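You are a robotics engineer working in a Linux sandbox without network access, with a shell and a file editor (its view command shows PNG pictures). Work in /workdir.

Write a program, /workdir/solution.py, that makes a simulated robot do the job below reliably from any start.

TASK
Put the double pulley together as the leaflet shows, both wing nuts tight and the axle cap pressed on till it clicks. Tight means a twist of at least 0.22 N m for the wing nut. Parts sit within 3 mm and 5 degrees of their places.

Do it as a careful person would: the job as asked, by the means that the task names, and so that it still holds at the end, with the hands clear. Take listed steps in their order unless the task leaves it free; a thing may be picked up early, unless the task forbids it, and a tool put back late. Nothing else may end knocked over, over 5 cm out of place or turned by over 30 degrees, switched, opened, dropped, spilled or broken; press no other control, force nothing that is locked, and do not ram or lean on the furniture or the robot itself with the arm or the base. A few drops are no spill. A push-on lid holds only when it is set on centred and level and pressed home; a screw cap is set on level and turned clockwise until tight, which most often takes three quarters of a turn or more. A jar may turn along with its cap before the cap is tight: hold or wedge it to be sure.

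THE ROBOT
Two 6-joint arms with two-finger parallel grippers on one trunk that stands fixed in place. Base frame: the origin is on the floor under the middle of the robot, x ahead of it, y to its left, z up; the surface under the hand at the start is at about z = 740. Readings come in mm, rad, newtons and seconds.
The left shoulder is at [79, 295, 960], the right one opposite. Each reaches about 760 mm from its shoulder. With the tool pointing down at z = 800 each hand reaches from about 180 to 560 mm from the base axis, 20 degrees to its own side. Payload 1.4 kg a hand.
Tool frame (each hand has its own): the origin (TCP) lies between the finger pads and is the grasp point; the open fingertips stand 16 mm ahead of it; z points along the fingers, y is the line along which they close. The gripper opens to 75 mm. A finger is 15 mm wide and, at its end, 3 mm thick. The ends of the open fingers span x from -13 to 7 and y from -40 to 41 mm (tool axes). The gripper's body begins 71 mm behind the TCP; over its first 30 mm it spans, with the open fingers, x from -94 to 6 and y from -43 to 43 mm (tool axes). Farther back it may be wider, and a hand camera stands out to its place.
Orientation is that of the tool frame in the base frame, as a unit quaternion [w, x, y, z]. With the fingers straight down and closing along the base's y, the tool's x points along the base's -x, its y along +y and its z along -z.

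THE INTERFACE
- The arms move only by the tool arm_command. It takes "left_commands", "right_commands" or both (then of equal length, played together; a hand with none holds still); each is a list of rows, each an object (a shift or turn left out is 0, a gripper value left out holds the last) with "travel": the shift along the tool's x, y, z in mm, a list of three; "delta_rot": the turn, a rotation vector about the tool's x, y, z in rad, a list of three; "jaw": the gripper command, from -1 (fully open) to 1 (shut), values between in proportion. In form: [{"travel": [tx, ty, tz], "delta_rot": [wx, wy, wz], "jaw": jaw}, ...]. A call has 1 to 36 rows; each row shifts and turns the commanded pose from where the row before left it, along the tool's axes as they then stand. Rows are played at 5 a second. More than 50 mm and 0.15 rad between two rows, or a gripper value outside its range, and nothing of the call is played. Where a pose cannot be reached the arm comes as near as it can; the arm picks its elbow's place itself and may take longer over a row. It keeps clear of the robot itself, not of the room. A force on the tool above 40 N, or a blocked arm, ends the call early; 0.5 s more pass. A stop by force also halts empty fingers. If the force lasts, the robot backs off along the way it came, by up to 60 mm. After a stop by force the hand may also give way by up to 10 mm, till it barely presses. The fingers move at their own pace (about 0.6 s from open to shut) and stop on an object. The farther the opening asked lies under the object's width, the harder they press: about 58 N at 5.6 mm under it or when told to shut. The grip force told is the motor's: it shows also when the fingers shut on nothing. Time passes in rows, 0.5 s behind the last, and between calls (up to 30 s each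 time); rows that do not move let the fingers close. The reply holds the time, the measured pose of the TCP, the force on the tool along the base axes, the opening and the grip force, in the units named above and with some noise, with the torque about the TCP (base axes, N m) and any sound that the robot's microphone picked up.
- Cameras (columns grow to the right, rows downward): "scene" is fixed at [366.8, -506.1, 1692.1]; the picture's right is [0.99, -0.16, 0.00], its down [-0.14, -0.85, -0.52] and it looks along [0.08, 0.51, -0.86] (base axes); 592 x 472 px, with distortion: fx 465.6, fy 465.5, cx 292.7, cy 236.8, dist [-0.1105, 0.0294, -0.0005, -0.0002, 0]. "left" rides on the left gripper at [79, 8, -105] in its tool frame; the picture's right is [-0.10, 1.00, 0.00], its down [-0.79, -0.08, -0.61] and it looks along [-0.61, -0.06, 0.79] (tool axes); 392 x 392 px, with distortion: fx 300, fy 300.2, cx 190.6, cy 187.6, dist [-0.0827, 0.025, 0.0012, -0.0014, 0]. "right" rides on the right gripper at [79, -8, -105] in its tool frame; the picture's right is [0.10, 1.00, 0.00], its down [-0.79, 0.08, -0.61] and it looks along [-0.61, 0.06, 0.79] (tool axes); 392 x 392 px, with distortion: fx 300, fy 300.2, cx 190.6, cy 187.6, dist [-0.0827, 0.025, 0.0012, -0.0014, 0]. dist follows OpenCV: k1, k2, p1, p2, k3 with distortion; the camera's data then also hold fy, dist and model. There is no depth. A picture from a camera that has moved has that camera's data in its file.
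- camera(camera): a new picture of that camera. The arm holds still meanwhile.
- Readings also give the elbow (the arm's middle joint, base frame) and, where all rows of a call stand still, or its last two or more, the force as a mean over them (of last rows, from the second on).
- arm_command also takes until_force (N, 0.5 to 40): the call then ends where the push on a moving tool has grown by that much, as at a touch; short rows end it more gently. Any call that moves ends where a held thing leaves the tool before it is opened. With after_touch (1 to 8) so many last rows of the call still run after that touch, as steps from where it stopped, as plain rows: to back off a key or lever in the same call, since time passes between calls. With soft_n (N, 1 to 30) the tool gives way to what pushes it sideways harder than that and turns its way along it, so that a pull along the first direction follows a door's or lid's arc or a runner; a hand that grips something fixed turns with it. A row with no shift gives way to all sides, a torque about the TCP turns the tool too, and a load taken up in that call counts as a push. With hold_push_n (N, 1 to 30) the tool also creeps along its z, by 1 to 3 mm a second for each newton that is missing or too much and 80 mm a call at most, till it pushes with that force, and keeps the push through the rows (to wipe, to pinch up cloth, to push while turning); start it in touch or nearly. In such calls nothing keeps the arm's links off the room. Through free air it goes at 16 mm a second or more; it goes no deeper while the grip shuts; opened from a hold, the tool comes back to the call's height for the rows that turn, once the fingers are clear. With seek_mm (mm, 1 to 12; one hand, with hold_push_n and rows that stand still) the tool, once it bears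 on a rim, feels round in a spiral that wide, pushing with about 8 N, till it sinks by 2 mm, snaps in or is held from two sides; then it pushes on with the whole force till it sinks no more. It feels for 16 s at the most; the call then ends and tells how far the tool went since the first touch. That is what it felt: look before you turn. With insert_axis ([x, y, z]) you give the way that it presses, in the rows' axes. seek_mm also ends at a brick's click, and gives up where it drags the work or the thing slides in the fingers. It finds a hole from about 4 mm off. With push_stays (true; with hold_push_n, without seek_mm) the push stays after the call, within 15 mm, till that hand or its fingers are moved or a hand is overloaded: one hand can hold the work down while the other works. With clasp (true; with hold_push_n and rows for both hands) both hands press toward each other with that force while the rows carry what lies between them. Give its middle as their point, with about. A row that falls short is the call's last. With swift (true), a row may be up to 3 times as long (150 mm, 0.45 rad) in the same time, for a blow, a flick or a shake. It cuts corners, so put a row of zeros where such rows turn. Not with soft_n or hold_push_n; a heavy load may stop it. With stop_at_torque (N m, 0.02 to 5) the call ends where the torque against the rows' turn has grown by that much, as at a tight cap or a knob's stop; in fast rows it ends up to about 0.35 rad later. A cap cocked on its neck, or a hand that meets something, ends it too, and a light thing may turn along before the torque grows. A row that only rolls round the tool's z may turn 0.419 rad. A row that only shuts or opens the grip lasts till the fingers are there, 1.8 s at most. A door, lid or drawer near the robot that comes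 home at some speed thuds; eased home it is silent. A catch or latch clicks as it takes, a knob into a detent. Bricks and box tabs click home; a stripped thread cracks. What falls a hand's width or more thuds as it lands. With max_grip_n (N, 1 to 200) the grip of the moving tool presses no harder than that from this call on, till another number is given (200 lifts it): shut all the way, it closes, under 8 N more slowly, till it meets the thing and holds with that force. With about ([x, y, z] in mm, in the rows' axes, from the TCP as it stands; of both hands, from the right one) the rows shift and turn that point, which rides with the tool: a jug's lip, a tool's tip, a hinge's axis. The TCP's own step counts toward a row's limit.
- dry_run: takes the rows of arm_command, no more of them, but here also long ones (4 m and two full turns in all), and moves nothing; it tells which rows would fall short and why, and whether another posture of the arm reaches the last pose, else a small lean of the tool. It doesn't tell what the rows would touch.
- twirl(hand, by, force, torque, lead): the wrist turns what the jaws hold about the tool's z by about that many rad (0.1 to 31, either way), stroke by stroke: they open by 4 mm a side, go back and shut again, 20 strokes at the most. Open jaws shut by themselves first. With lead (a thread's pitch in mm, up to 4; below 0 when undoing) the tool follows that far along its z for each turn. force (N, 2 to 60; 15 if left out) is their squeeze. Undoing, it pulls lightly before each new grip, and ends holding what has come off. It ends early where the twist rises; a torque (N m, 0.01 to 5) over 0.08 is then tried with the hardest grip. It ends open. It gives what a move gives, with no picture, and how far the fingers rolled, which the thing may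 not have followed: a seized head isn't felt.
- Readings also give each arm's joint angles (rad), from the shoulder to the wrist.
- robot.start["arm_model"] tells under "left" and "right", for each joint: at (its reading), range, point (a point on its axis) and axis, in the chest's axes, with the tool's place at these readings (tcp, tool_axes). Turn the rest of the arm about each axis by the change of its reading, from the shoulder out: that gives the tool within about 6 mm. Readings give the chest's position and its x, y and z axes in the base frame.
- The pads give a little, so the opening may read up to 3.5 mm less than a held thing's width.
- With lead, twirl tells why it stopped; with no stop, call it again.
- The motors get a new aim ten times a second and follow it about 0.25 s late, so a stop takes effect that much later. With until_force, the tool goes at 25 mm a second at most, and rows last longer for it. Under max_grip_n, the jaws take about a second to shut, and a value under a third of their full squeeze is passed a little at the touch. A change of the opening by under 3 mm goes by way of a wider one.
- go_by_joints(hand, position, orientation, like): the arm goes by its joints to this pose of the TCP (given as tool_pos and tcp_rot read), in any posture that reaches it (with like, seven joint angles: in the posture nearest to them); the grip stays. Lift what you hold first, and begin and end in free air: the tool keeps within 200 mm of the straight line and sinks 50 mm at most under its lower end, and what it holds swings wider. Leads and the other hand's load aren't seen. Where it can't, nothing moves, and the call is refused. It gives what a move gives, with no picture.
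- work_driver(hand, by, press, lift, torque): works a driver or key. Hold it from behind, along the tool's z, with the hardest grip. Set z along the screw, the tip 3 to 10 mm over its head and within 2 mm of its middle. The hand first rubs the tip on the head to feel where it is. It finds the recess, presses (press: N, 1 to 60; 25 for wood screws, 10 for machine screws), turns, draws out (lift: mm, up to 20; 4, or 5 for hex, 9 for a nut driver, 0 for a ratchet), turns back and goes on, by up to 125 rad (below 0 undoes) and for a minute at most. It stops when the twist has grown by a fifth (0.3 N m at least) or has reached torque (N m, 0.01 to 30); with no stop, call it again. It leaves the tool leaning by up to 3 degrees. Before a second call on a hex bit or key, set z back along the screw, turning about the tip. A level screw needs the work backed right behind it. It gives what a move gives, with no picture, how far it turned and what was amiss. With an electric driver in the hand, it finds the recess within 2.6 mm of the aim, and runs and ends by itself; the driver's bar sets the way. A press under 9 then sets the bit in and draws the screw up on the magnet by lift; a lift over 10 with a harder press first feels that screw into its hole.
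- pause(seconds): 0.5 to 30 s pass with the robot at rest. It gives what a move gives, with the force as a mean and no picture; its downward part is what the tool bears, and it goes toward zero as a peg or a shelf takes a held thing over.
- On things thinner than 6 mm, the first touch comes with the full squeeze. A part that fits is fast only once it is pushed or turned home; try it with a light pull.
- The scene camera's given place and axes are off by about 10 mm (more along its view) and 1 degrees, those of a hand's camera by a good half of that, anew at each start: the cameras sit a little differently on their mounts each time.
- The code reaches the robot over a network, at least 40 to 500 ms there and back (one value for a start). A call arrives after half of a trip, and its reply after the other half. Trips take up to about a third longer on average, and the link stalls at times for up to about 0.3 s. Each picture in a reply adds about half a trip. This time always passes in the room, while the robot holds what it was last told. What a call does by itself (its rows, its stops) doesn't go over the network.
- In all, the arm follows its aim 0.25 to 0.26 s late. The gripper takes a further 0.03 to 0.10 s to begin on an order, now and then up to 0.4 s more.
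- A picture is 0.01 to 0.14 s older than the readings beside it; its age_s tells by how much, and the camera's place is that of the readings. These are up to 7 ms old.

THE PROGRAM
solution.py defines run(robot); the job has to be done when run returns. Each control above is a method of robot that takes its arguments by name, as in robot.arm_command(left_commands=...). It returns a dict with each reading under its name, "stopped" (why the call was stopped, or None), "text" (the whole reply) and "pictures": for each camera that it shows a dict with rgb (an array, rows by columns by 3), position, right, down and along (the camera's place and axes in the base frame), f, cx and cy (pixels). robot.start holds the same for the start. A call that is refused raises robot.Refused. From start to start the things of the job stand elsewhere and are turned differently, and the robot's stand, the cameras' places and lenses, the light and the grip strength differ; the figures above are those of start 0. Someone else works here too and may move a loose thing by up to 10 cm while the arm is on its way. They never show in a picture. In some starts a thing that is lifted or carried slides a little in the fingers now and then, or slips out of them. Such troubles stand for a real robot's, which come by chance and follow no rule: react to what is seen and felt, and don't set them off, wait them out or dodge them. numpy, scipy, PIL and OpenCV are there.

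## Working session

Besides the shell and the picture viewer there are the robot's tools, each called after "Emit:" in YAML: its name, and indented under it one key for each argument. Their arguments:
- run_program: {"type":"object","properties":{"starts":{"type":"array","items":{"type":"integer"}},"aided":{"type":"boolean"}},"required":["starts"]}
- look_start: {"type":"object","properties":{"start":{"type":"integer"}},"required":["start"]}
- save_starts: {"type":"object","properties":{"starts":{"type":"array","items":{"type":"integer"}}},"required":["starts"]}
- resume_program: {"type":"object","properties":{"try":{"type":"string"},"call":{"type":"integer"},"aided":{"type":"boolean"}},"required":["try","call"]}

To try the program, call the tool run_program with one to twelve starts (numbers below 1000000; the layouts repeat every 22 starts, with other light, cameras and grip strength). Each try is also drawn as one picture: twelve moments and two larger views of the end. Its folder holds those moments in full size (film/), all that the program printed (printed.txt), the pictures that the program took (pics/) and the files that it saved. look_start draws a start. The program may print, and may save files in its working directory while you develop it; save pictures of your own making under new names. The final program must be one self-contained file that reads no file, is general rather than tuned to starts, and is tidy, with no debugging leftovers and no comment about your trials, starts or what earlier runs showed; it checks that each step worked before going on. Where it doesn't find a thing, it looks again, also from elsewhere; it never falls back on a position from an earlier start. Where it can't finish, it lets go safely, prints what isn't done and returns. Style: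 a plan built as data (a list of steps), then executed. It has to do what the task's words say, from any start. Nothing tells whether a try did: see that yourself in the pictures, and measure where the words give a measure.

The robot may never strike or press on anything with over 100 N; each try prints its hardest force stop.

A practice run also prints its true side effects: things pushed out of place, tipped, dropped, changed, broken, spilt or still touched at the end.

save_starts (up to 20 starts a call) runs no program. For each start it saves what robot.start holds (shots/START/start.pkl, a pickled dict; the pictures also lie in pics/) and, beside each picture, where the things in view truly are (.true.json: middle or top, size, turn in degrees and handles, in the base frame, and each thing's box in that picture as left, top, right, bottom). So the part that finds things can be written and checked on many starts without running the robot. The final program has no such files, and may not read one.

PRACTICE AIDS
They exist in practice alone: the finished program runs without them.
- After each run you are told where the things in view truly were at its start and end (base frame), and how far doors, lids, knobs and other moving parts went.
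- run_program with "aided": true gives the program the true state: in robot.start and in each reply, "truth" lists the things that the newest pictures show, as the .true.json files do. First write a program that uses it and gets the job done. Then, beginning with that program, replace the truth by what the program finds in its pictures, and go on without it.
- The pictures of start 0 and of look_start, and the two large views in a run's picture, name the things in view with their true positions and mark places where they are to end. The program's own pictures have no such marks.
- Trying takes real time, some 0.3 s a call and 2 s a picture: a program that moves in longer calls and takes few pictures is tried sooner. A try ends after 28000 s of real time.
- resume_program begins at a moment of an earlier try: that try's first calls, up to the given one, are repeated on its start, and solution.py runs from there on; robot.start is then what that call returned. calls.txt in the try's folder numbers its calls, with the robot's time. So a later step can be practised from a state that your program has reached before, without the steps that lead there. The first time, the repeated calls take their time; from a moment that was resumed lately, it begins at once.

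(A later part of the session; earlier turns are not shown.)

```bash
cd /workdir; cat src/h_fasten.py src/i_plan.py; ls dev; cat dev/mk.sh dev/full.py dev/hooks.py dev/wrap.py dev/ld.py dev/show.sh dev/sum.py
```

```text
# --------------------------------------------------------------------------- nuts and cap

STACK_TOP = 40.0                # level of the cheek plate's face over the frame's underside
NUT_START, CAP_START = 47.0, 42.0       # levels of a nut and of the cap when they are just set on
SEATED, TIGHT = 0.12, 0.28      # N m, beyond what the wrist reads while the nut runs freely
WING_ROOM = 52.0                # opening at which the fingers pass round the wings


class Assembly(Handling):
    """Adds the skills that fasten the pulley."""

    def see_nut(self, arm, post):
        """The level of the nut on a post and the bearing of its wings, or None if it has no nut."""
        view = arm.look()
        self.refit_pulley(view, self.pulley)

        def fit(level, wings):
            return fit_outline([view], SHAPES["wing nut"], Pose(self.on_post(post, level), spin(2, wings)), 0.5, 6 * DEG)

        guesses = product(np.arange(STACK_TOP, NUT_START + 1), np.arange(0, 180, 12) * DEG)
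        level, wings = max(guesses, key=lambda guess: fit(*guess)[1])
        pose, strength = fit(level, wings)
        return (level, pose.yaw) if strength > GOOD_FIT else None

    def start_nut(self, post):
        """Sets a wing nut on a post and turns it into the thread."""
        if not (self.may_be_on("wing nut") and self.see_nut(self.hover(post, WING_ROOM), post)):
            part = self.choose("wing nut")
            grasp = self.take(part)
            arm = grasp.arm
            turn = arm.bearing_of(self.on_post(post)) + 70 * DEG - grasp.tool_for(self.pulley.pose).heading
            self.find_post(part, grasp, Pose([post * POST_SPACING, 0, NUT_START], spin(2, turn)), POST_TOP[post])
            start = Pose(*arm.true_tool(joints_for(arm.base, arm.aim)))
            arm.move([arm.as_read(Pose(start.p, spin(2, -angle) @ start.R)) for angle in np.linspace(0, 150, 20)[1:] * DEG])
            arm.shift(4 * UP)
            self.let_go(grasp)
            self.loose.remove(part)
            if not self.see_nut(arm, post):
                raise Lost("the wing nut is not on its post")
        self.wanted["wing nut"] -= 1

    def hold_ring(self, arm, end):
        """Grips the eye plate's ring at one end, leaning well out of the other hand's way."""
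        ring = max(self.pulley.fitted, key=lambda solid: end * solid.circles[:, 0].mean() * (not solid.hole))
        (x, radius), inward = ring.circles[0], self.pulley.pose.yaw + (np.pi if end > 0 else 0)
        tips, obstacles = self.pulley.pose([x - 4 * end, 0, ring.bottom - 7]), self.obstacles(self.pulley)
        poses = [Pose(tips, attitude(inward, lean * DEG)) @ Pose([0, 0, -TIP]) for lean in (50, 47, 44, 41)]
        pose = min(poses, key=lambda pose: grasp_cost(arm, pose, 2 * radius, 2 * radius + 24, obstacles))
        arm.fly(pose + 40 * UP, 2 * radius + 24)
        for height in (12, 0):
            arm.steer(pose + height * UP)
        arm.set_jaws(0)
        if abs(arm.opening - 2 * radius + 1) > 4:
            raise Lost("the fingers did not close on the eye plate's ring")

    def wring(self, arm, ahead, idle):
        """Turns a gripped nut on in small steps, till it is tight or the wrist is at its end. Gives the twist."""
        arm.set_jaws(0)
        twists, twist = [0.0, 0.0], 0.0
        while twist < TIGHT and wrapped(arm.pose.heading - ahead) > -100 * DEG and len(twists) < 50:
            arm.shift(np.zeros(3), turn=-(6 if twists[-1] < TIGHT - 0.07 else 3) * DEG * UP)
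            twists.append(arm.torque - idle)
            twist = max(np.mean(twists[-3:]), twists[-1] - 0.12)
        arm.relax()
        return twist

    def run_down(self, arm, post, wings):
        """Turns a nut clockwise, half a turn for each grip, till it is tight."""
        centre = self.on_post(post, STACK_TOP + 4 + TIP)
        ahead, twist, idling = arm.bearing_of(centre), 0.0, [0.06]
        start = ahead + 10 * DEG + wrapped(wings - ahead - 10 * DEG, np.pi)
        arm.go(Pose(centre + 25 * UP, attitude(start)))
        arm.steer(Pose(centre, attitude(start)))
        for _ in range(20):
            if twist < SEATED and arm.twist(centre, start, ahead - 90 * DEG, 0, 0.28, stop_at_torque=0.33):
                idling.append(arm.torque)
            else:
                twist = self.wring(arm, ahead, max(np.median(idling), 0.04))
            if twist >= TIGHT:
                return
            if arm.opening < 10:
                raise Lost("the fingers did not close on the wing nut")
            end = ahead + wrapped(arm.pose.heading - ahead)
            start = end + np.pi
            arm.twist(centre, end, start, WING_ROOM, 0.4)
        raise Trouble("the wing nut does not get tight")

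    def tighten(self, post):
        """Screws a wing nut down and tight while the other hand holds the pulley."""
        arm = self.hover(post, WING_ROOM)
        holder = self.other(arm)
        self.refit_pulley(arm.look(), self.pulley)
        self.hold_ring(holder, -post)
        seen = self.see_nut(arm, post)
        if not seen:
            raise Lost("the wing nut is not on its post")
        self.run_down(arm, post, seen[1])
        arm.set_jaws(WING_ROOM)
        arm.shift(HOVER * UP, travel=12)
        holder.relax()
        holder.set_jaws(holder.opening + 24)
        seen = self.see_nut(arm, post)
        arm.rise()
        holder.park()
        if not seen or seen[0] > STACK_TOP + 3:
            raise Trouble("the wing nut is not down on the plate")

    def set_cap(self):
        for arm in self.arms:
            arm.clicks = 0
        self.slip_on("cap", 0, CAP_START)

    def press_cap(self):
        """Grips the cap, which sits on the axle, with the fingertips clear of the plate and presses till it clicks."""
        arm = self.hover(0, GRIPS["cap"].width + 18)
        self.refit_pulley(arm.look(), self.pulley)
        for level in (17, 6):
            arm.steer(Pose(self.on_post(0, STACK_TOP + level + TIP), attitude(0.0)))
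        arm.set_jaws(0)
        if abs(arm.opening - GRIPS["cap"].width + 1) > 3:
            raise Lost("the fingers did not close on the cap")
        arm.press(45)
        arm.set_jaws(GRIPS["cap"].width + RELEASE)
        arm.shift(HOVER * UP, travel=12)
        if not any(arm.clicks for arm in self.arms):
            raise Trouble("the cap did not click")
        self.refit_pulley(arm.look(), self.pulley)


# --------------------------------------------------------------------------- the plan

@dataclass(frozen=True)
class Step:
    text: str
    skill: callable
    arguments: tuple = ()


PLAN = [
    Step("stand the frame between the arms", Assembly.set_out_frame),
    Step("put a lower spacer on the first post", Assembly.slip_on, ("spacer", -1, 4)),
    Step("put a lower spacer on the second post", Assembly.slip_on, ("spacer", 1, 4)),
    Step("put the lower wheel on the axle", Assembly.slip_on, ("wheel", 0, 4)),
    Step("lay the eye plate on", Assembly.slip_on, ("eye plate", 0, 18)),
    Step("put an upper spacer on the first post", Assembly.slip_on, ("spacer", -1, 22)),
    Step("put an upper spacer on the second post", Assembly.slip_on, ("spacer", 1, 22)),
    Step("put the upper wheel on the axle", Assembly.slip_on, ("wheel", 0, 22)),
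    Step("lay the cheek plate on", Assembly.slip_on, ("cheek plate", 0, 36)),
    Step("start a wing nut on the first post", Assembly.start_nut, (-1,)),
    Step("start a wing nut on the second post", Assembly.start_nut, (1,)),
    Step("tighten the first wing nut", Assembly.tighten, (-1,)),
    Step("tighten the second wing nut", Assembly.tighten, (1,)),
    Step("set the cap on the axle", Assembly.set_cap),
    Step("press the cap till it clicks", Assembly.press_cap),
]
ATTEMPTS = 5


def carry_out(job, step):
    """Does one step. After any trouble the hands are freed and the table is surveyed anew for the next go."""
    job.seat = None
    for attempt in range(ATTEMPTS):
        try:
            if attempt or not job.surveys:
                job.survey()
            step.skill(job, *step.arguments)
            return True
        except Trouble as trouble:
            print(f"Trying to {step.text}: {trouble}.")
            job.free_hands()
    return False


def run(robot):
    job, steps = Assembly(robot), list(PLAN)
    while steps and carry_out(job, steps[0]):
        steps.pop(0)
    try:
        for arm in job.arms:
            arm.park()
    except Trouble as trouble:
        print(f"While withdrawing: {trouble}.")
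    if steps:
        print("Not done: " + "; ".join(step.text for step in steps) + ".")
    else:
        print("The pulley is put together, its wing nuts are tight and its cap has clicked.")
base0.py
c1.py
c2.py
c3.py
c4.py
c5.py
c6.py
cap1.py
cov.py
cov2.py
dims.py
e1.py
e2.py
e3.py
e4.py
f1.py
f2.py
full.py
g1.py
g2.py
g3.py
g4.py
h1.py
h2.py
h3.py
hooks.py
k1.py
k2.py
lay.py
ld.py
m.py
mk.sh
mont.py
p1.py
q1.py
s1.py
s10.py
s2.py
s3.py
s4.py
s5.py
s6.py
s7.py
s8.py
s9.py
show.sh
sum.py
t1.py
t2.py
t3.py
t4.py
vis0.py
wrap.py
x1.py
x2.py
x3.py
x4.py
x5.py
x6.py
x7.py
x8.py
x9.py
xbase.py
z1.py
z2.py
#!/bin/bash
cd /workdir
cat src/*.py dev/wrap.py dev/hooks.py $1 > solution.py; python -m pyflakes solution.py 2>/dev/null | grep -v "imported but unused\|redefinition"; python -m py_compile solution.py
_run=run
def run(robot):
    global ROBOT
    ROBOT=Logged(robot); _run(ROBOT)

START=int(os.getcwd().split('start')[-1].split('_')[0])
KIND={'pulley frame':'frame','brass spacer':'spacer','pulley wheel':'wheel','axle cap':'cap','wing nut':'wing nut','eye plate':'eye plate','cheek plate':'cheek plate'}
TRACE=open('trace.txt','w'); ROBOT=None
def tr(*a): print(f'[{ROBOT.n} {ROBOT.time:.0f}s]',*a,file=TRACE,flush=True)
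def truepose(t):
    p=Pose(at_height(t['centre'],t['foot_top_z'][0]),spin(2,t['yaw']*DEG))
    return p@Pose([7.5,0,0]) if t['name']=='eye plate' else p
def _overlay(v,solids,pose,covers,name,k=2):
    im=cv2.resize(v.rgb,None,fx=k,fy=k,interpolation=cv2.INTER_CUBIC); P,N=visible_edges(v,solids,pose,covers)
    for u in (v.pixels(P)+.5)*k-.5: cv2.circle(im,(int(u[0]*16),int(u[1]*16)),14,(0,255,0),-1,cv2.LINE_AA,4)
    cv2.imwrite(name+'.jpg',im[:,:,::-1],[1,85])
_fit=fit_outline; os.makedirs('ov',exist_ok=True)
def fit_outline(views,solids,pose,reach=4.0,turn=0.0,rise=0.0,covers=()):
    p,s=_fit(views,solids,pose,reach,turn,rise,covers)
    kind=[k for k,v in SHAPES.items() if v[0] is solids[0] and v[1:2]==solids[1:2] and (len(v)==len(solids) or k=='frame')]; kind=kind[0] if kind else '?'
    if sys._getframe(1).f_code.co_name!='best_fit' and reach not in(4,0.5): tr('   fit',kind,p.p,'%.1f'%np.degrees(p.yaw),'d',p.p-pose.p,'%.1f'%np.degrees(wrapped(p.yaw-pose.yaw)),'s=%.2f'%s)
    if len(views)==1 and sys._getframe(1).f_code.co_name!='best_fit' and reach not in(4,0.5): _overlay(views[0],solids,p,covers,f'ov/{ROBOT.n:04d}_{kind.replace(" ","")}')
    return p,s
_play=Arm.play
def _p(a,aims,opening=None,**o):
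    try: return _play(a,aims,opening,**o)
    finally:
        r=a.reply; P=a.pose
        tr('     ',a.name[0],[f.name for f in traceback.extract_stack(limit=8) if f.name not in('move','shift','go','g','set_jaws','_p')][-1],len(aims),P.p,'h%.1f'%np.degrees(P.heading),'lag',a.read_pose().p-a.aim.p,'F',a.force,'Mz',r[a.name+'_moment'][2],'w',a.opening,(r['stopped'] or '')[:110],[l[:200] for l in r['text'].split('\n') if 'reach' in l or 'heard' in l] or '')
Arm.play=_p
def traced(cls,*names):
    for n in names:
        def w(f=getattr(cls,n),n=n):
            def g(s,*a,**k):
                tr(n,*[x.kind if isinstance(x,Part) else f'{x.arm.name} held {x.held.p} lean {np.degrees(np.arccos(-x.held.R[2,2])):.0f} cost {x.cost:.2f}' if isinstance(x,Grasp) else x for x in a if not isinstance(x,(Pose,View,Arm)) and not callable(x)])
                return f(s,*a,**k)
            return g
        setattr(cls,n,w())
def _pp(p): return (p.kind,p.pose.p,p.pose.R,[(x.circles,x.bottom,x.top,x.hole) for x in p.fitted],p.merit)
def save(job,name):
    d=dict(name=name,parts=[_pp(p) for p in [job.pulley]+job.loose if p.pose],trays=[(t.pose.p,t.pose.R) for t in job.trays],arms=[(a.scores,a.aim.p,a.aim.R,a.reading_bias,a.parked,a.wood) for a in job.arms],wanted=dict(job.wanted),seat=job.seat and (job.seat.p,job.seat.R),duds=job.duds,surveys=job.surveys)
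    pickle.dump(d,open(f'ck_{ROBOT.n}.pkl','wb')); tr('CHECKPOINT',name)
def load(job,path):
    d=pickle.load(open(glob.glob('/workdir/runs/'+path)[0],'rb'))
    job.pulley,*job.loose=[Part(k,Pose(p,R),[Solid(*x) for x in f],*(m or [0.7])) for k,p,R,f,*m in d['parts']]; job.trays=[Tray(Pose(p,R)) for p,R in d['trays']]; job.surveys=d.get('surveys',1)
    job.wanted=Counter(d.get('wanted',KIT)); job.duds=d.get('duds',[]); job.seat=d.get('seat') and Pose(*d['seat'])
    for a,(sc,p,R,b,pk,w) in zip(job.arms,d['arms']): a.set_errors(sc); a.aim=Pose(p,R); a.reading_bias=b; a.parked=pk; a.wood=w
import glob
traced(Handling,'pick_up','put_down','line_up','find_post','slide_down','free_hands')
traced(Assembly,'hold_ring','wring')
def tt(): tr('TRUTH',[(t['name'][:9],t['centre'][:2],t['yaw'],t['foot_top_z']) for t in ROBOT.truth or [] if apart(t['centre'],WORK_SPOT)<100])
_sn=Assembly.see_nut
def see_nut(s,a,p):
    r=_sn(s,a,p); tr('NUT',r and (r[0],round(np.degrees(r[1])))); tt(); return r
Assembly.see_nut=see_nut
_sv=Handling.survey
def survey(s):
    try: _sv(s)
    finally:
        tr('SURVEY',*[f'{p.kind} {p.pose.p.round().astype(int)} {np.degrees(p.pose.yaw):.0f} m{p.merit:.2f};' for p in [s.pulley]+s.loose if p.pose]); save(s,'survey')
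Handling.survey=survey
_co=carry_out; T0=time.time()
def carry_out(job,step):
    tr('STEP',step.text); ok=_co(job,step); tt(); save(job,f'{step.text} {ok} real {time.time()-T0:.0f}'); return ok
_print=print
def print(*a,**k):
    _print(*a,**k)
    if 'file' not in k: tr('PRINT',*a); tt()


# ---- development wrapper
import pickle, time, os, sys, traceback
np.set_printoptions(precision=2, suppress=True, linewidth=220)
class Logged:
    def __init__(s, robot):
        s.r = robot; s.start = robot.start; s.Refused = robot.Refused; s.n = 0
        s.f = open('log.pkl', 'wb'); pickle.dump(('start', None, robot.start), s.f); s.truth = robot.start.get('truth'); s.time = 0
    def __getattr__(s, name):
        def call(**k):
            r = getattr(s.r, name)(**k); s.n += 1; s.truth = r.get('truth', s.truth); s.time = r.get('time', s.time)
            pickle.dump((name, k, r), s.f); s.f.flush(); return r
        return call
import sys,glob,pickle,json,os
sys.path.insert(0,'/workdir/dev')
for _f in sorted(glob.glob('/workdir/src/*.py')): exec(compile(open(_f).read(),_f,'exec'))
from mont import montage
np.set_printoptions(precision=2,suppress=True,linewidth=220)
def readlog(run):
    L=[]
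    with open(f'/workdir/runs/{run}/log.pkl','rb') as f:
        while True:
            try: L.append(pickle.load(f))
            except EOFError: return L
class Fake:
    def __init__(s,start): s.start=start
    def camera(s,camera): return s.next
def loadviews(run):
    L=readlog(run); r=Fake(L[0][2]); arms={n:Arm(r,n) for n in('left','right')}; V=[]; truth=list(L[0][2].get('truth',[]))
    for i,(n,k,x) in enumerate(L[1:]):
        for t in x.get('truth',[]):
            if not any(u['name']==t['name'] and u['centre']==t['centre'] for u in truth): truth.append(t)
        if n=='camera':
            if k['camera']=='scene': continue
            r.next=x; v=arms[k['camera']].look(); v.call=i+1; v.truth=x.get('truth'); V.append(v)
        elif 'left_tool_pos' in x:
            for a in arms.values(): a.reply=x
    for a in arms.values():
        W=[v for v in V if v.arm is a]
        if W: a.wood=wood_colour(W)
    return arms,V,truth
def marks(truth):
    M=[]
    for t in truth:
        c=np.array(t['centre']); foot,top=t['foot_top_z']; u=direction(t['yaw']*DEG); n=t['name']
        if n=='brass spacer': M.append(('spacer',at_height(c,top)))
        if n=='pulley wheel': M.append(('wheel',at_height(c,top)))
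        if n=='wing nut': M.append(('nut',at_height(c,foot+11)))
        if n=='axle cap': M.append(('cap',at_height(c,top)))
        if n=='cheek plate': M+=[('cheek',at_height(c+s*u,top)) for s in(-50,0,50)]
        if n=='eye plate': M+=[('eye',at_height(c+(s+7.5)*u,top)) for s in(-50,0,50)]+[('ring',at_height(c+81.5*u,top))]
    return M
RUNS=[os.path.basename(p) for p in sorted(glob.glob('/workdir/runs/007_*'))]
def calibrated(run):
    arms,V,truth=loadviews(run); sc,off=pickle.load(open('/workdir/tmp/scores.pkl','rb'))[run]
    for a,s in zip(arms.values(),sc): a.set_errors(s)
    for v in V: v.relocate()
    return arms,V,truth
def rgbat(v,P): return v.sample(P)
def overlay(v,solids,pose,covers=(),k=3,pad=14,col=(0,255,0)):
    P,N=visible_edges(v,solids,pose,covers); uv=v.pixels(P); lo=np.maximum(uv.min(0)-pad,0).astype(int); hi=np.minimum(uv.max(0)+pad,392).astype(int)
    im=cv2.resize(v.rgb[lo[1]:hi[1],lo[0]:hi[0]],None,fx=k,fy=k,interpolation=cv2.INTER_CUBIC)
    for u in (uv-lo+.5)*k-.5: cv2.circle(im,(int(u[0]*16),int(u[1]*16)),14,col,-1,cv2.LINE_AA,4)
    return im
KIND={'pulley frame':'frame','brass spacer':'spacer','pulley wheel':'wheel','axle cap':'cap','wing nut':'wing nut','eye plate':'eye plate','cheek plate':'cheek plate'}
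def truepose(t):
    p=Pose(at_height(t['centre'],t['foot_top_z'][0]),spin(2,t['yaw']*DEG))
    return p@Pose([7.5,0,0]) if t['name']=='eye plate' else p
show () 
{ 
    awk -v a=$2 -v b=$3 '{n=substr($1,2)+0} n>=a&&n<=b' runs/018_start$1/trace.txt | sed -E 's/ +/ /g; s/ [0-9]+s\]/]/' | cut -c1-${4:-130}
}
import sys,glob,re
for d in sorted(glob.glob(f'/workdir/runs/{sys.argv[1]}_*'),key=lambda d:int(d.split('start')[-1])):
    T=open(d+'/trace.txt').read().split('\n'); taps=[]; real=''
    for l in T:
        if '] find_post' in l: taps.append(0)
        if '] line_up' in l and taps: taps[-1]+=1
        m=re.search(r'real (\d+)',l); real=m.group(1) if m else real
    print('==',d.split('/')[-1],T[-2][:14],'real',real,'taps',*taps,'| heard',*[re.sub(r".*heard: ([a-z, ]+).*",r'\1',l) for l in T if 'heard' in l])
    for l in T:
        if 'PRINT' in l: print('   ',l[:210].replace('PRINT ',''))
    p=open(d+'/printed.txt').read()
    if 'Traceback' in p: print(p[-500:])
```

```bash
cd /workdir; python dev/sum.py 018 | cut -c1-150 | head -90; . dev/show.sh; show 3 245 264 150
```

```text
== 018_start0 [568 870s] TRU real 1355 taps 2 1 | heard
    [176 293s] Trying to put a lower spacer on the second post: no good hold was found on the spacer.
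    [281 452s] Trying to put a lower spacer on the second post: the spacer is not where it was.
    [381 588s] Trying to put a lower spacer on the second post: the frame is nowhere to be seen.
    [473 720s] Trying to put a lower spacer on the second post: the frame is nowhere to be seen.
    [565 853s] Trying to put a lower spacer on the second post: the frame is nowhere to be seen.
    [568 870s] Not done: put a lower spacer on the second post; put the lower wheel on the axle; lay the eye plate on; put an upper spacer on the firs
== 018_start1 [1103 1677s] T real 2832 taps 1 1 6 3 1 1 1 1 1 1 1 | heard
    [140 227s] Trying to put a lower spacer on the first post: the spacer is not where it was.
    [671 1024s] Trying to tighten the second wing nut: the fingers did not close on the wing nut.
    [777 1182s] Trying to tighten the second wing nut: the fingers did not close on the wing nut.
    [883 1341s] Trying to tighten the second wing nut: the fingers did not close on the wing nut.
    [989 1498s] Trying to tighten the second wing nut: the fingers did not close on the wing nut.
    [1095 1657s] Trying to tighten the second wing nut: the fingers did not close on the wing nut.
    [1103 1677s] Not done: tighten the second wing nut; set the cap on the axle; press the cap till it clicks.
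== 018_start3 [893 1444s] TR real 1989 taps 1 2 1 1 1 1 1 1 1 1 1 | heard
    [263 442s] Trying to put an upper spacer on the first post: the spacer is not where it was.
    [426 697s] Trying to put an upper spacer on the second post: the spacer is not where it was.
    [540 879s] Trying to put an upper spacer on the second post: the spacer is not where it was.
    [653 1057s] Trying to put an upper spacer on the second post: the spacer is not where it was.
    [766 1236s] Trying to put an upper spacer on the second post: the spacer is not where it was.
    [880 1418s] Trying to put an upper spacer on the second post: the spacer is not where it was.
    [893 1444s] Not done: put an upper spacer on the second post; put the upper wheel on the axle; lay the cheek plate on; start a wing nut on the fir
== 018_start5 [1017 1591s] T real 2765 taps 1 2 1 4 2 2 1 4 1 1 | heard
    [581 918s] Trying to tighten the second wing nut: the fingers did not close on the wing nut.
    [688 1083s] Trying to tighten the second wing nut: the fingers did not close on the wing nut.
    [795 1244s] Trying to tighten the second wing nut: the fingers did not close on the wing nut.
    [902 1408s] Trying to tighten the second wing nut: the fingers did not close on the wing nut.
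    [1009 1570s] Trying to tighten the second wing nut: the fingers did not close on the wing nut.
    [1017 1591s] Not done: tighten the second wing nut; set the cap on the axle; press the cap till it clicks.
== 018_start6 [746 1441s] TR real 2829 taps 1 1 2 1 1 2 1 1 3 1 1 | heard snap
    [110 213s] Trying to put a lower spacer on the first post: the spacer is not where it was.
    [746 1441s] The pulley is put together, its wing nuts are tight and its cap has clicked.
== 018_start8 [910 1719s] TR real 3038 taps 1 2 1 4 1 1 1 1 7 1 2 1 | heard snap
    [306 570s] Trying to put an upper spacer on the first post: the spacer is not where it was.
    [598 1057s] Trying to start a wing nut on the first post: the wing nut is not where it was.
    [910 1719s] The pulley is put together, its wing nuts are tight and its cap has clicked.
== 018_start10 [1086 1937s] T real 2294 taps 1 1 3 1 1 1 1 1 1 1 1 1 | heard
    [120 237s] Trying to put a lower spacer on the first post: the spacer is not where it was.
    [237 441s] Trying to put a lower spacer on the first post: the spacer is not where it was.
    [401 716s] Trying to put a lower spacer on the second post: the spacer is not where it was.
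    [615 1099s] Trying to put an upper spacer on the first post: the spacer is not where it was.
    [732 1303s] Trying to put an upper spacer on the first post: the spacer is not where it was.
    [846 1506s] Trying to put an upper spacer on the first post: the spacer is not where it was.
    [960 1710s] Trying to put an upper spacer on the first post: the spacer is not where it was.
    [1073 1911s] Trying to put an upper spacer on the first post: the spacer is not where it was.
    [1086 1937s] Not done: put an upper spacer on the first post; put an upper spacer on the second post; put the upper wheel on the axle; lay the che
== 018_start11 [717 1489s] TR real 2852 taps 1 1 2 1 2 1 1 7 1 2 1 | heard snap
    [154 315s] Trying to put a lower spacer on the second post: the spacer is not where it was.
    [717 1489s] The pulley is put together, its wing nuts are tight and its cap has clicked.
== 018_start12 [1239 1939s] T real 2681 taps 1 1 1 4 1 1 1 2 1 1 | heard
    [277 434s] Trying to put an upper spacer on the first post: the spacer is not where it was.
    [580 899s] Trying to start a wing nut on the second post: it slipped out of the right hand.
    [690 1056s] Trying to start a wing nut on the second post: the wing nut is not where it was.
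    [807 1248s] Trying to tighten the first wing nut: the fingers did not close on the wing nut.
    [913 1414s] Trying to tighten the first wing nut: the fingers did not close on the wing nut.
    [1019 1581s] Trying to tighten the first wing nut: the fingers did not close on the wing nut.
    [1125 1749s] Trying to tighten the first wing nut: the fingers did not close on the wing nut.
    [1231 1917s] Trying to tighten the first wing nut: the fingers did not close on the wing nut.
    [1239 1939s] Not done: tighten the first wing nut; tighten the second wing nut; set the cap on the axle; press the cap till it clicks.
== 018_start13 [706 1169s] TR real 2579 taps 1 1 1 7 1 2 2 4 1 2 1 | heard snap
    [706 1169s] The pulley is put together, its wing nuts are tight and its cap has clicked.
== 018_start14 [961 1748s] TR real 2926 taps 1 1 1 1 1 1 1 1 1 1 | heard
    [525 970s] Trying to tighten the second wing nut: the fingers did not close on the wing nut.
    [632 1159s] Trying to tighten the second wing nut: the fingers did not close on the wing nut.
    [739 1349s] Trying to tighten the second wing nut: the fingers did not close on the wing nut.
    [846 1538s] Trying to tighten the second wing nut: the fingers did not close on the wing nut.
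    [953 1726s] Trying to tighten the second wing nut: the fingers did not close on the wing nut.
    [961 1748s] Not done: tighten the second wing nut; set the cap on the axle; press the cap till it clicks.
== 018_start17 [970 1638s] TR real 2828 taps 1 2 1 1 1 2 1 1 1 2 | heard
    [534 921s] Trying to tighten the second wing nut: the fingers did not close on the wing nut.
    [641 1094s] Trying to tighten the second wing nut: the fingers did not close on the wing nut.
    [748 1268s] Trying to tighten the second wing nut: the fingers did not close on the wing nut.
    [855 1444s] Trying to tighten the second wing nut: the fingers did not close on the wing nut.
    [962 1616s] Trying to tighten the second wing nut: the fingers did not close on the wing nut.
    [970 1638s] Not done: tighten the second wing nut; set the cap on the axle; press the cap till it clicks.
[245] r put_down 2 [ 429.89 -180.01 756.51] h17.9 lag [1.74 3.95 5.81] F [-0.9 0.3 2.1] Mz 0.01 w 14.8 
[246] r let_go 2 [ 429.79 -180.01 756.51] h17.9 lag [1.64 3.95 5.81] F [-0.2 -0.3 0.4] Mz 0.0 w 27.7 
[247] r let_go 4 [ 425.56 -182.14 782.04] h17.7 lag [-2.96 1.35 -0.59] F [-0.8 0.4 -1.7] Mz 0.01 w 27.7 
[247] pick_up spacer right held [ 0. 0. 16.] lean 0 cost 0.39
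[248] r rise 5 [ 422.42 -181.29 848.7 ] h18.0 lag [-3.11 0.88 -1.29] F [ 1. 0.2 -0.5] Mz 0.01 w 27.7 
[249] r fly 10 [ 431.59 -177.82 792.15] h18.1 lag [-1.25 1.22 4.18] F [-1.5 0. -0.6] Mz 0.02 w 33.5 
[250] fit spacer [ 437.36 -178.46 740. ] 21.0 d [4.5 0.6 0. ] 0.0 s=0.47
[251] r steer 4 [ 435.72 -176.8 772.3 ] h18.1 lag [-2.8 3.1 4.6] F [-0.7 0.5 0.7] Mz -0.05 w 33.5 
[252] r steer 3 [ 438.86 -177.14 761.75] h18.3 lag [-1.29 4.46 4.37] F [-1.4 -0.2 0. ] Mz 0.01 w 33.5 
[253] r touch_down 3 [ 440.14 -177.87 759.67] h18.0 lag [0.01 3.76 6.27] F [0.2 1.1 0.2] Mz -0.01 w 33.5 
[254] r touch_down 3 [ 440.43 -178.01 756.27] h18.1 lag [0.31 3.66 6.87] F [-0.5 -0.2 2.4] Mz 0.03 w 33.5 
[255] r touch_down 3 [ 440.43 -177.91 756.07] h18.1 lag [ 0.31 3.76 10.67] F [-0.1 0.1 4.4] Mz -0.03 w 33.5 
[256] r pick_up 2 [ 440.23 -177.51 756.01] h18.0 lag [ 0.11 4.16 10.57] F [-0.2 -0.3 2.7] Mz -0.01 w 14.8 
[256] find_post spacer right held [ 3.17 0. 15.91] lean 1 cost 0.39 52.0
[257] r rise 7 [ 438.57 -176.08 846.51] h18.1 lag [-1.63 1.47 -3.47] F [ 0.3 -0.9 -0.1] Mz 0.01 w 14.8 
[258] r fly 16 [291.01 -44.67 839.87] h-1.7 lag [-1.18 2.14 4.44] F [-1. -1.5 0.2] Mz -0.04 w 14.8 
[258] line_up spacer right held [ 3.17 0. 15.91] lean 1 cost 0.39 [0. 0. 0.]
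[259] r steer 3 [291.75 -47.06 821.4 ] h-1.8 lag [-1.6 1.96 4.41] F [ 0.2 0.3 -0.1] Mz -0.02 w 14.8 
[260] fit spacer [287.71 -46.37 805.48] 1.1 d [-0.95 0.7 0. ] 0.0 s=0.48
[260] fit frame [288.1 2.8 740. ] 91.3 d [-0.05 -0.45 0. ] 0.2 s=0.58
[261] r steer 2 [293.01 -46.97 813.13] h-1.8 lag [-1.83 3.01 3.65] F [ 1. 0. -0.4] Mz 0.03 w 14.8 
[262] r steer 2 [293.38 -48.11 811.07] h-1.8 lag [-1.64 2.91 4.28] F [ 0.2 -0.5 -1.2] Mz -0.02 w 14.8 
[263] fit spacer [290.93 -48.42 794.93] 1.1 d [ 1.25 -0.6 0. ] 0.0 s=0.44
[263] fit spacer [304.38 -37.22 794.93] 1.1 d [-2.7 1.1 0. ] 0.0 s=0.32
[263] PRINT Trying to put an upper spacer on the first post: the spacer is not where it was.
[263] TRUTH [('pulley fr', [288.0, 4.0], 91.0, [740.0, 792.0]), ('pulley wh', [288.0, 4.0], 138.0, [744.0, 757.0]), ('eye plate', [288.0, 11.0], -89.0
[263] free_hands
[263] put_down spacer right held [ 4.14 0.67 15.9 ] lean 1 cost 0.39
[264] r rise 4 [291.74 -47.74 848.48] h-1.7 lag [-1.7 0.57 -1.5 ] F [ 0.9 -0.5 -0.1] Mz 0.02 w 14.8 
```

```bash
cd /workdir; cat dev/m.py; ls runs/018_start3/ov | sed -n 1,80p | tr '\n' ' '; for s in 1 6 8 10 11 12; do echo; echo == $s; grep -B3 "PRINT.*not where it was" runs/018_start$s/trace.txt | grep -v "TRUTH" | sed -E 's/ +/ /g' | cut -c1-130 | head -12; done
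```

```text
import sys,glob,cv2,numpy as np
sys.path.insert(0,'/workdir/dev'); from mont import montage
# usage: m.py cols scale crop(x0,y0,x1,y1 fractions or -) files...
cols,scale,crop=int(sys.argv[1]),float(sys.argv[2]),sys.argv[3]; fs=sys.argv[4:]; ims=[]
for f in fs:
    im=cv2.imread(f)[:,:,::-1]
    if crop!='-':
        a=np.array(list(map(float,crop.split(','))))*np.array(im.shape[1::-1]*2); a=a.astype(int); im=im[a[1]:a[3],a[0]:a[2]]
    ims.append(im)
montage(ims,'/workdir/tmp/a.png',cols,scale,[f.split('/')[-1][:18] for f in fs])
0092_frame.jpg 0106_frame.jpg 0109_spacer.jpg 0119_frame.jpg 0119_spacer.jpg 0122_frame.jpg 0122_spacer.jpg 0124_frame.jpg 0124_spacer.jpg 0126_frame.jpg 0126_spacer.jpg 0136_?.jpg 0136_frame.jpg 0139_spacer.jpg 0149_frame.jpg 0149_spacer.jpg 0152_frame.jpg 0152_spacer.jpg 0154_frame.jpg 0154_spacer.jpg 0158_frame.jpg 0158_spacer.jpg 0161_frame.jpg 0161_spacer.jpg 0163_frame.jpg 0163_spacer.jpg 0165_frame.jpg 0165_spacer.jpg 0174_?.jpg 0174_frame.jpg 0178_wheel.jpg 0189_frame.jpg 0189_wheel.jpg 0192_frame.jpg 0192_wheel.jpg 0194_frame.jpg 0194_wheel.jpg 0196_frame.jpg 0196_wheel.jpg 0204_?.jpg 0204_frame.jpg 0208_eyeplate.jpg 0216_eyeplate.jpg 0216_frame.jpg 0228_?.jpg 0228_frame.jpg 0232_spacer.jpg 0250_spacer.jpg 0260_frame.jpg 0260_spacer.jpg 0263_spacer.jpg 0367_spacer.jpg 0377_frame.jpg 0377_spacer.jpg 0380_frame.jpg 0380_spacer.jpg 0392_?.jpg 0392_frame.jpg 0395_spacer.jpg 0412_spacer.jpg 0421_frame.jpg 0421_spacer.jpg 0424_frame.jpg 0424_spacer.jpg 0426_spacer.jpg 0530_spacer.jpg 0540_spacer.jpg 0644_spacer.jpg 0653_spacer.jpg 0756_spacer.jpg 0766_spacer.jpg 0870_spacer.jpg 0880_spacer.jpg 
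== 1
[139 227s] r steer 2 [288.38 50.64 810.19] h-1.7 lag [-0.14 -0.96 1.47] F [ 0. -0.6 -0.1] Mz -0.02 w 14.6 
[140 227s] fit spacer [287.63 50.79 793.77] -40.4 d [-0.25 0.15 0. ] 0.0 s=0.45
[140 227s] fit spacer [298.58 32.04 793.77] -40.4 d [-2.8 -2.8 0. ] 0.0 s=0.00
[140 227s] PRINT Trying to put a lower spacer on the first post: the spacer is not where it was.

== 6
[109 213s] l fly 27 [632.54 79.57 782.54] h-21.4 lag [-3.63 2.01 -6.65] F [-2.1 0.7 -1.3] Mz 0.04 w 34.3 
[110 213s] fit spacer [643.47 74.25 740. ] 0.0 d [ 2.55 -1.45 0. ] 0.0 s=0.12
[110 213s] fit spacer [642.82 56.45 740. ] 0.0 d [ 1.45 -1.2 0. ] 0.0 s=0.19
[110 213s] PRINT Trying to put a lower spacer on the first post: the spacer is not where it was.

== 8
[305 570s] r steer 2 [293.6 48.8 807.36] h-4.2 lag [-2.38 -0.13 1.52] F [-0.9 -0.8 -0.1] Mz -0.04 w 13.8 
[306 570s] fit spacer [291.19 49.43 791.9 ] -120.3 d [-0.05 0.15 0. ] 0.0 s=0.45
[306 570s] fit spacer [307.69 33.03 791.9 ] -120.3 d [ 2.75 -0.3 0. ] 0.0 s=0.20
[306 570s] PRINT Trying to put an upper spacer on the first post: the spacer is not where it was.
--
[597 1057s] l fly 18 [518. 65.23 793.73] h-12.0 lag [1.13 2.31 4.79] F [ 0. 0.2 -0.5] Mz 0.01 w 34.6 
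[598 1057s] fit wing nut [515. 58.63 740. ] 171.5 d [-3.75 -4. 0. ] 3.5 s=0.17
[598 1057s] fit wing nut [536.3 81.73 740. ] 167.0 d [-0.5 0.85 0. ] -6.5 s=0.18
[598 1057s] PRINT Trying to start a wing nut on the first post: the wing nut is not where it was.

== 10
[119 237s] r steer 2 [292.13 51.75 808.46] h3.8 lag [-0.3 -1.65 2.2 ] F [ 0. -0.5 0.9] Mz -0.09 w 14.7 
[120 237s] fit spacer [289.97 52.03 792.88] 80.3 d [-0.1 -0.15 0. ] 0.0 s=0.45
[120 237s] fit spacer [299.72 65.53 792.88] 80.3 d [-2.8 -2.8 0. ] 0.0 s=0.00
[120 237s] PRINT Trying to put a lower spacer on the first post: the spacer is not where it was.
--
[236 441s] r steer 2 [291.9 51.96 809.72] h-4.3 lag [-2.46 0.97 1.95] F [-0.9 -0.2 -0.2] Mz -0.02 w 14.3 
[237 441s] fit spacer [291.91 51.77 793.55] -30.0 d [ 0.1 -0.45 0. ] 0.0 s=0.41
[237 441s] fit spacer [302.71 32.77 793.55] -30.0 d [-2.8 -2.8 0. ] 0.0 s=0.00
[237 441s] PRINT Trying to put a lower spacer on the first post: the spacer is not where it was.
--
[400 716s] r steer 3 [291.37 -49.6 819.58] h-0.9 lag [1.12 2.07 1.88] F [-0.3 -0.2 0.3] Mz 0.01 w 14.0 
[401 716s] fit spacer [289.5 -48.88 803.73] 0.8 d [-1.75 0.2 0. ] 0.0 s=0.43

== 11
[153 315s] r fly 17 [ 488.44 -146.59 803.78] h19.1 lag [ 4.74 4.53 15.22] F [-0.5 -1.1 1. ] Mz -0.03 w 34.2 
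[154 315s] fit spacer [ 486.16 -156.33 740. ] 0.0 d [ 2.55 -5.05 0. ] 0.0 s=0.22
[154 315s] fit spacer [ 489.06 -154.68 740. ] 0.0 d [0.15 0.9 0. ] 0.0 s=0.21
[154 315s] PRINT Trying to put a lower spacer on the second post: the spacer is not where it was.

== 12
[276 434s] r fly 16 [ 446.22 -349.94 791.12] h-7.5 lag [1.49 0.89 3.08] F [ 0.3 -2.3 1.4] Mz -0.01 w 34.4 
[277 434s] fit spacer [ 446.11 -351.82 740. ] 0.0 d [ 1.35 -1. 0. ] 0.0 s=0.14
[277 434s] fit spacer [ 425.56 -339.22 740. ] 0.0 d [-2.05 0.55 0. ] 0.0 s=0.16
[277 434s] PRINT Trying to put an upper spacer on the first post: the spacer is not where it was.
--
[689 1056s] r steer 2 [293.47 31.1 811.08] h-220.7 lag [-1.36 -2.15 -3.01] F [ 0.4 0.9 -0.6] Mz -0.01 w 14.8 
[690 1056s] fit wing nut [289.81 46.53 795.53] 118.3 d [-3.85 -4.3 0. ] -8.0 s=0.45
[690 1056s] fit wing nut [279.91 57.88 795.53] 116.2 d [-2.8 -2.8 0. ] -8.0 s=0.00
[690 1056s] PRINT Trying to start a wing nut on the second post: the wing nut is not where it was.
```

```bash
cd /workdir; python dev/m.py 3 0.55 - runs/018_start6/ov/0110_spacer.jpg runs/018_start8/ov/0598_wingnut.jpg runs/018_start11/ov/0154_spacer.jpg runs/018_start12/ov/0277_spacer.jpg runs/018_start3/ov/0260_spacer.jpg runs/018_start3/ov/0250_spacer.jpg
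```

```text
(no output)
```

View /workdir/tmp/a.png

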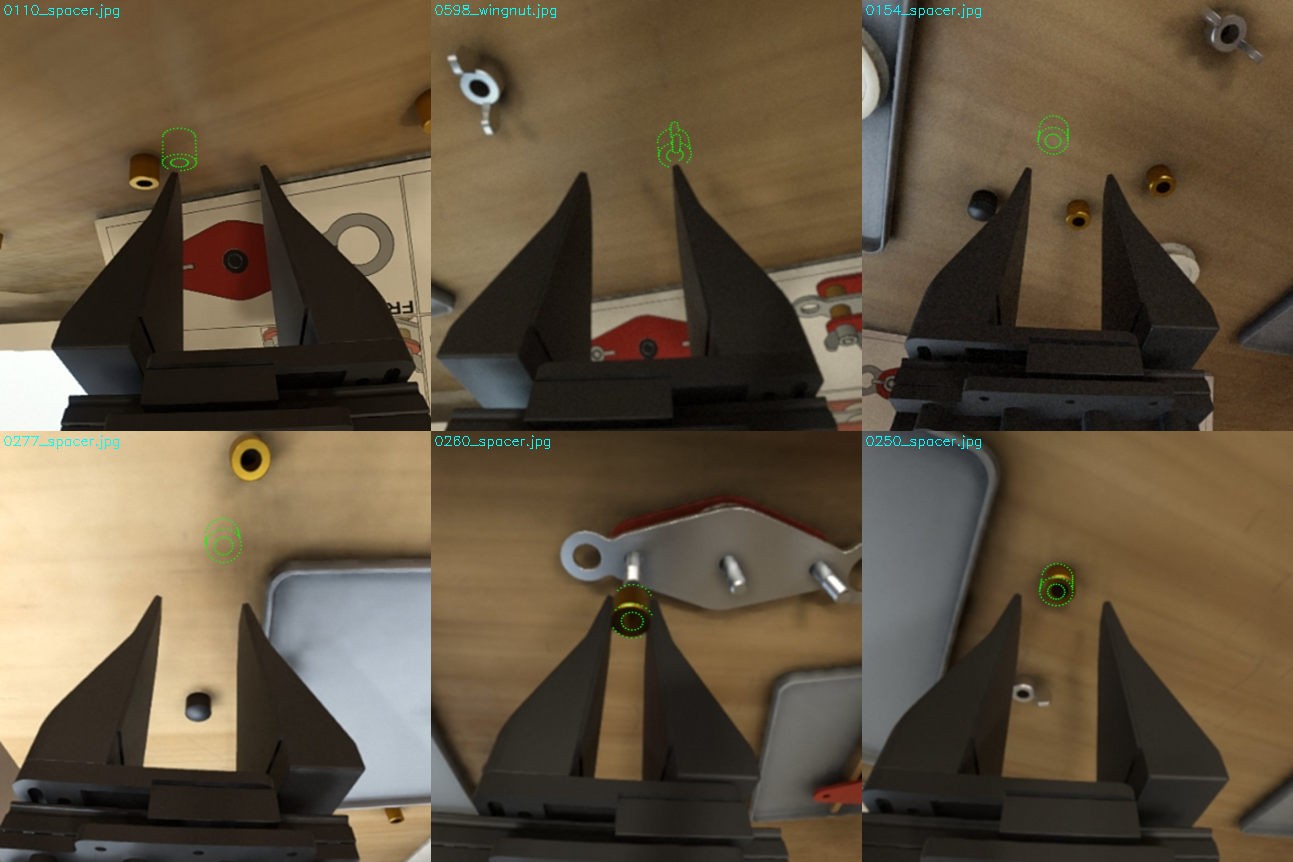

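```bash
cd /workdir; . dev/show.sh; grep "SURVEY" runs/018_start0/trace.txt | cut -c1-700; show 0 136 178 140 | grep -v TRUTH
```

```text
[90 120s] SURVEY frame [412  30 740] 3 m0.52; eye plate [450 449 758] -102 m0.91; cheek plate [553 435 758] 78 m0.91; wheel [436 -59 744] 0 m0.95; wing nut [ 420 -131  744] 24 m0.67; wheel [524 -78 744] 0 m0.85; spacer [537  75 740] 0 m0.87; wing nut [522   7 740] 156 m0.68; spacer [ 402 -257  744] 0 m0.86; spacer [ 728 -214  740] 0 m0.86; spacer [ 428 -332  740] 0 m0.71; cap [590 403 744] 0 m0.15; cap [585 236 740] 0 m0.55;
[269 418s] SURVEY frame [291  -1 740] 91 m0.49; eye plate [450 449 758] -102 m0.93; cheek plate [553 434 758] 77 m0.76; wheel [436 -60 744] 0 m0.79; wing nut [ 420 -130  744] 12 m0.59; wing nut [522   8 740] 144 m0.64; spacer [ 402 -258  744] 0 m0.76; spacer [ 728 -214  740] 0 m0.82; wheel [525 -78 744] 0 m0.95; spacer [ 428 -332  740] 0 m0.74; cap [583 240 740] 0 m0.63; cap [589 412 744] 0 m0.08;
[381 588s] SURVEY frame [291  -1 740] 91 m0.49; eye plate [451 449 758] -102 m0.79; cheek plate [554 433 758] -102 m0.96; wheel [ 471 -115  744] 0 m0.52; spacer [ 428 -332  740] 0 m0.71; spacer [ 730 -213  740] 0 m0.62; spacer [ 372 -185  744] 0 m0.53; spacer [ 356 -201  740] 0 m0.54; cap [485 433 744] 0 m0.21; cap [587 236 740] 0 m0.61;
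[473 720s] SURVEY frame [291  -1 740] 91 m0.49; eye plate [450 449 758] -102 m0.94; cheek plate [553 434 758] 78 m0.79; spacer [ 728 -214  740] 0 m0.83; spacer [ 428 -332  740] 0 m0.75; cap [ 222 -613  740] 0 m0.30; cap [584 241 740] 0 m0.58;
[565 853s] SURVEY frame [291  -1 740] 91 m0.49; eye plate [451 449 758] -102 m0.82; cheek plate [553 434 758] 78 m0.82; spacer [ 729 -214  740] 0 m0.79; spacer [ 428 -332  740] 0 m0.74; spacer [ 383 -187  740] 0 m0.39; cap [484 437 744] 0 m0.21; cap [587 236 740] 0 m0.56; cap [591 403 744] 0 m0.06;
[136] l steer 2 [289.37 -49.01 811.94] h-4.6 lag [-2.57 -2.07 -0.93] F [ 0.4 -0.3 -0.4] Mz 0.01 w 14.3 
[137] l find_post 6 [290.9 -49.35 805.05] h-4.5 lag [-0.97 -2.57 3.38] F [-0.4 0.4 0.3] Mz 0.01 w 14.3 
[137] slide_down spacer
[138] l steer 4 [290.83 -49.24 796.02] h-4.5 lag [-0.96 -1.78 3.3 ] F [-0.8 -0.1 0.2] Mz 0.02 w 14.3 
[139] l steer 4 [290.65 -49.69 786.64] h-4.6 lag [-1.16 -1.43 2.86] F [ 0.3 -0.3 0.9] Mz -0.02 w 14.3 
[140] l steer 4 [290.23 -49.38 776.92] h-4.7 lag [-1.77 -0.82 2.11] F [-0.3 -1. 0.9] Mz 0.01 w 14.3 
[141] l steer 4 [291.11 -50.04 768.6 ] h-4.6 lag [-1.49 -0.85 2.78] F [0. 0.4 1.2] Mz -0.01 w 14.3 
[142] l steer 3 [290.2 -49.32 762.23] h-4.6 lag [-2.12 -0.18 2.15] F [-0.2 0.9 0.2] Mz 0.0 w 14.3 
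[143] l let_go 2 [290.68 -49.87 761.47] h-4.6 lag [-1.62 -0.78 1.45] F [0.1 0. 0. ] Mz -0.03 w 28.3 
[144] l let_go 4 [291.32 -49.68 788.58] h-4.6 lag [-1.02 -0.08 -3.45] F [-0.4 -0.2 0. ] Mz 0.0 w 28.3 
[145] fit frame [291.77 0.12 740. ] 91.1 d [-0.2 0.55 0. ] 0.2 s=0.55
[145] fit ? [290.97 0.62 740. ] 91.1 d [-0.8 0.5 0. ] 0.0 s=0.52
[145] CHECKPOINT put a lower spacer on the first post True real 499
[145] STEP put a lower spacer on the second post
[145] pick_up spacer right held [ 0. 0. 16.] lean 0 cost 6.81
[146] l rise 5 [289.66 -49.93 846.72] h-4.8 lag [-1.63 -0.27 -3.35] F [ 2.1 -1.6 0.4] Mz -0.01 w 28.3 
[147] l fly 32 [249.86 489.65 922.62] h45.0 lag [-1.04 -1.3 2.62] F [ 0.9 -0.6 -0.3] Mz 0.02 w 75.0 
[148] r fly 27 [ 404.94 -256.72 796.37] h87.1 lag [ 2.46 -0.06 4.21] F [ 0.7 -0.4 0.4] Mz -0.02 w 26.2 
[149] fit spacer [ 401.88 -256.97 744. ] 0.0 d [-0.6 -0.35 0. ] 0.0 s=0.67
[150] r steer 4 [ 400.58 -255.85 774.78] h87.5 lag [1.22 0.91 3.17] F [0.3 0.2 0.3] Mz 0.0 w 26.2 
[151] r steer 2 [ 401.6 -256.53 770.04] h87.3 lag [0.94 1.3 7.24] F [-0.6 0.4 4.2] Mz 0.02 w 26.2 
[152] r touch_down 3 [ 401.5 -256.63 769.94] h87.3 lag [ 0.84 1.2 11.14] F [-0.7 -0.1 6.4] Mz 0.03 w 26.2 
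[152] pick_up spacer right held [ 0. 0. 16.] lean 0 cost 6.60
[153] r rise 6 [ 401.29 -255.76 847.26] h87.5 lag [-0.21 0.81 -2.56] F [-0.5 -1.1 -0.8] Mz -0.02 w 26.2 
[154] r fly 5 [ 403.5 -256.23 794.27] h87.3 lag [1.63 0.7 2.26] F [0.6 0. 0.3] Mz 0.02 w 26.2 
[155] fit spacer [ 401.88 -258.07 744. ] 0.0 d [ 0. -1.1 0. ] 0.0 s=0.69
[156] r steer 3 [ 401.08 -258.68 776.86] h87.2 lag [0.81 0.13 3.11] F [ 0.9 0.4 -0.8] Mz 0.0 w 26.2 
[157] r steer 3 [ 401.99 -257.78 770.12] h87.2 lag [0.93 0.39 7.25] F [-0.9 -0.4 3.9] Mz 0.01 w 26.2 
[158] r touch_down 3 [ 402. -257.99 770.12] h87.2 lag [ 0.93 0.19 11.25] F [-0.8 0.1 6. ] Mz 0.04 w 26.2 
[158] pick_up spacer right held [ 0. 0. 16.] lean 0 cost 6.69
[159] r rise 6 [ 400.71 -258.39 847.92] h87.1 lag [-1.31 -0.4 -1.88] F [0.1 0.2 0.1] Mz -0.01 w 26.2 
[160] r fly 5 [ 402.59 -257.33 796.86] h87.3 lag [0.73 0.66 4.83] F [-0.3 0.3 2. ] Mz 0.01 w 26.2 
[161] fit spacer [ 402.08 -257.47 744. ] 0.0 d [0.2 0.6 0. ] 0.0 s=0.69
[162] r steer 4 [ 403.31 -257.73 775.18] h87.1 lag [2.1 0.45 3.99] F [-0.1 -0.4 0.3] Mz 0.02 w 26.2 
[163] r steer 2 [ 402.42 -257.96 770.14] h86.8 lag [ 2.46 -0.04 8.07] F [-0.4 0.4 4. ] Mz 0.04 w 26.2 
[164] r touch_down 3 [ 402.62 -257.43 770.14] h87.0 lag [ 2.66 0.46 12.07] F [-1.7 0.9 5.9] Mz 0.03 w 26.2 
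[164] pick_up spacer right held [ 0. 0. 16.] lean 0 cost 6.40
[165] r rise 6 [ 402.23 -256.89 848.04] h87.0 lag [-0.41 0.5 -1.75] F [ 0.1 0.3 -0.5] Mz 0.0 w 26.2 
[166] r fly 5 [ 403.82 -255.75 797.25] h87.0 lag [1.77 1.63 5.18] F [0.1 0.1 0. ] Mz 0.0 w 26.2 
[167] fit spacer [ 401.63 -257.02 744. ] 0.0 d [-0.45 0.45 0. ] 0.0 s=0.67
[168] r steer 4 [ 401.41 -257.3 774.68] h87.0 lag [1.45 1.33 3.88] F [ 0.5 0.7 -0.2] Mz 0.0 w 26.2 
[169] r steer 2 [ 402.03 -257.33 770.17] h87.0 lag [1.86 1.01 8.1 ] F [0. 0.1 6.2] Mz -0.04 w 26.2 
[170] r touch_down 3 [ 402.03 -257.44 770.17] h87.0 lag [ 1.86 0.91 12.1 ] F [-1.1 -0.4 6.8] Mz -0.02 w 26.2 
[170] pick_up spacer right held [ 0. 0. 16.] lean 0 cost 6.69
[171] r rise 6 [ 401.16 -257.44 846.43] h86.9 lag [-0.91 0. -3.33] F [-0.9 0.9 0.3] Mz -0.04 w 26.2 
[172] r fly 33 [ 402.23 -256.18 796.84] h-82.4 lag [0.6 0.77 4.85] F [0. 0.1 0.5] Mz 0.0 w 26.2 
[173] fit spacer [ 402.03 -257.32 744. ] 0.0 d [ 0.4 -0.3 0. ] 0.0 s=0.70
[174] r steer 4 [ 402.99 -257.22 775.88] h-82.6 lag [1.54 0.94 4.64] F [ 0.3 -0.3 1.3] Mz 0.02 w 26.2 
[175] r steer 2 [ 403.49 -256.94 770.48] h-83.1 lag [3.01 1.3 9.04] F [-0.5 0.5 3.6] Mz -0.02 w 26.2 
[176] r touch_down 3 [ 403.59 -257.15 770.48] h-83.1 lag [ 3.11 1.1 13.04] F [-0.9 -1.2 7.4] Mz 0.01 w 26.2 
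[176] PRINT Trying to put a lower spacer on the second post: no good hold was found on the spacer.
[176] free_hands
[177] r relax 3 [ 403.8 -256.51 771.42] h-83.0 lag [0.2 0.6 1. ] F [ 1.3 0.4 -0.4] Mz 0.04 w 26.2 
[178] r free_hands 2 [ 403.7 -256.41 771.42] h-83.0 lag [0.1 0.7 1. ] F [ 0.2 0.1 -0.2] Mz -0.01 w 38.2 
```

```bash
cd /workdir; ls runs/018_start0/ov | tr '\n' ' '; ls runs/018_start0 | head -30; ls runs/018_start0/film
```

```text
0093_frame.jpg 0107_frame.jpg 0111_spacer.jpg 0121_frame.jpg 0121_spacer.jpg 0124_frame.jpg 0124_spacer.jpg 0128_frame.jpg 0128_spacer.jpg 0131_frame.jpg 0131_spacer.jpg 0133_frame.jpg 0133_spacer.jpg 0135_frame.jpg 0135_spacer.jpg 0145_?.jpg 0145_frame.jpg 0149_spacer.jpg 0155_spacer.jpg 0161_spacer.jpg 0167_spacer.jpg 0173_spacer.jpg 0271_spacer.jpg 0281_spacer.jpg calls.txt
ck_107.pkl
ck_145.pkl
ck_269.pkl
ck_381.pkl
ck_473.pkl
ck_565.pkl
ck_567.pkl
ck_90.pkl
film
film.png
log.pkl
ov
pics
printed.txt
solution.py
trace.txt
00_0s.png
01_39s.png
02_61s.png
03_98s.png
04_155s.png
05_223s.png
06_282s.png
07_389s.png
08_483s.png
09_666s.png
10_782s.png
11_870s.png
```

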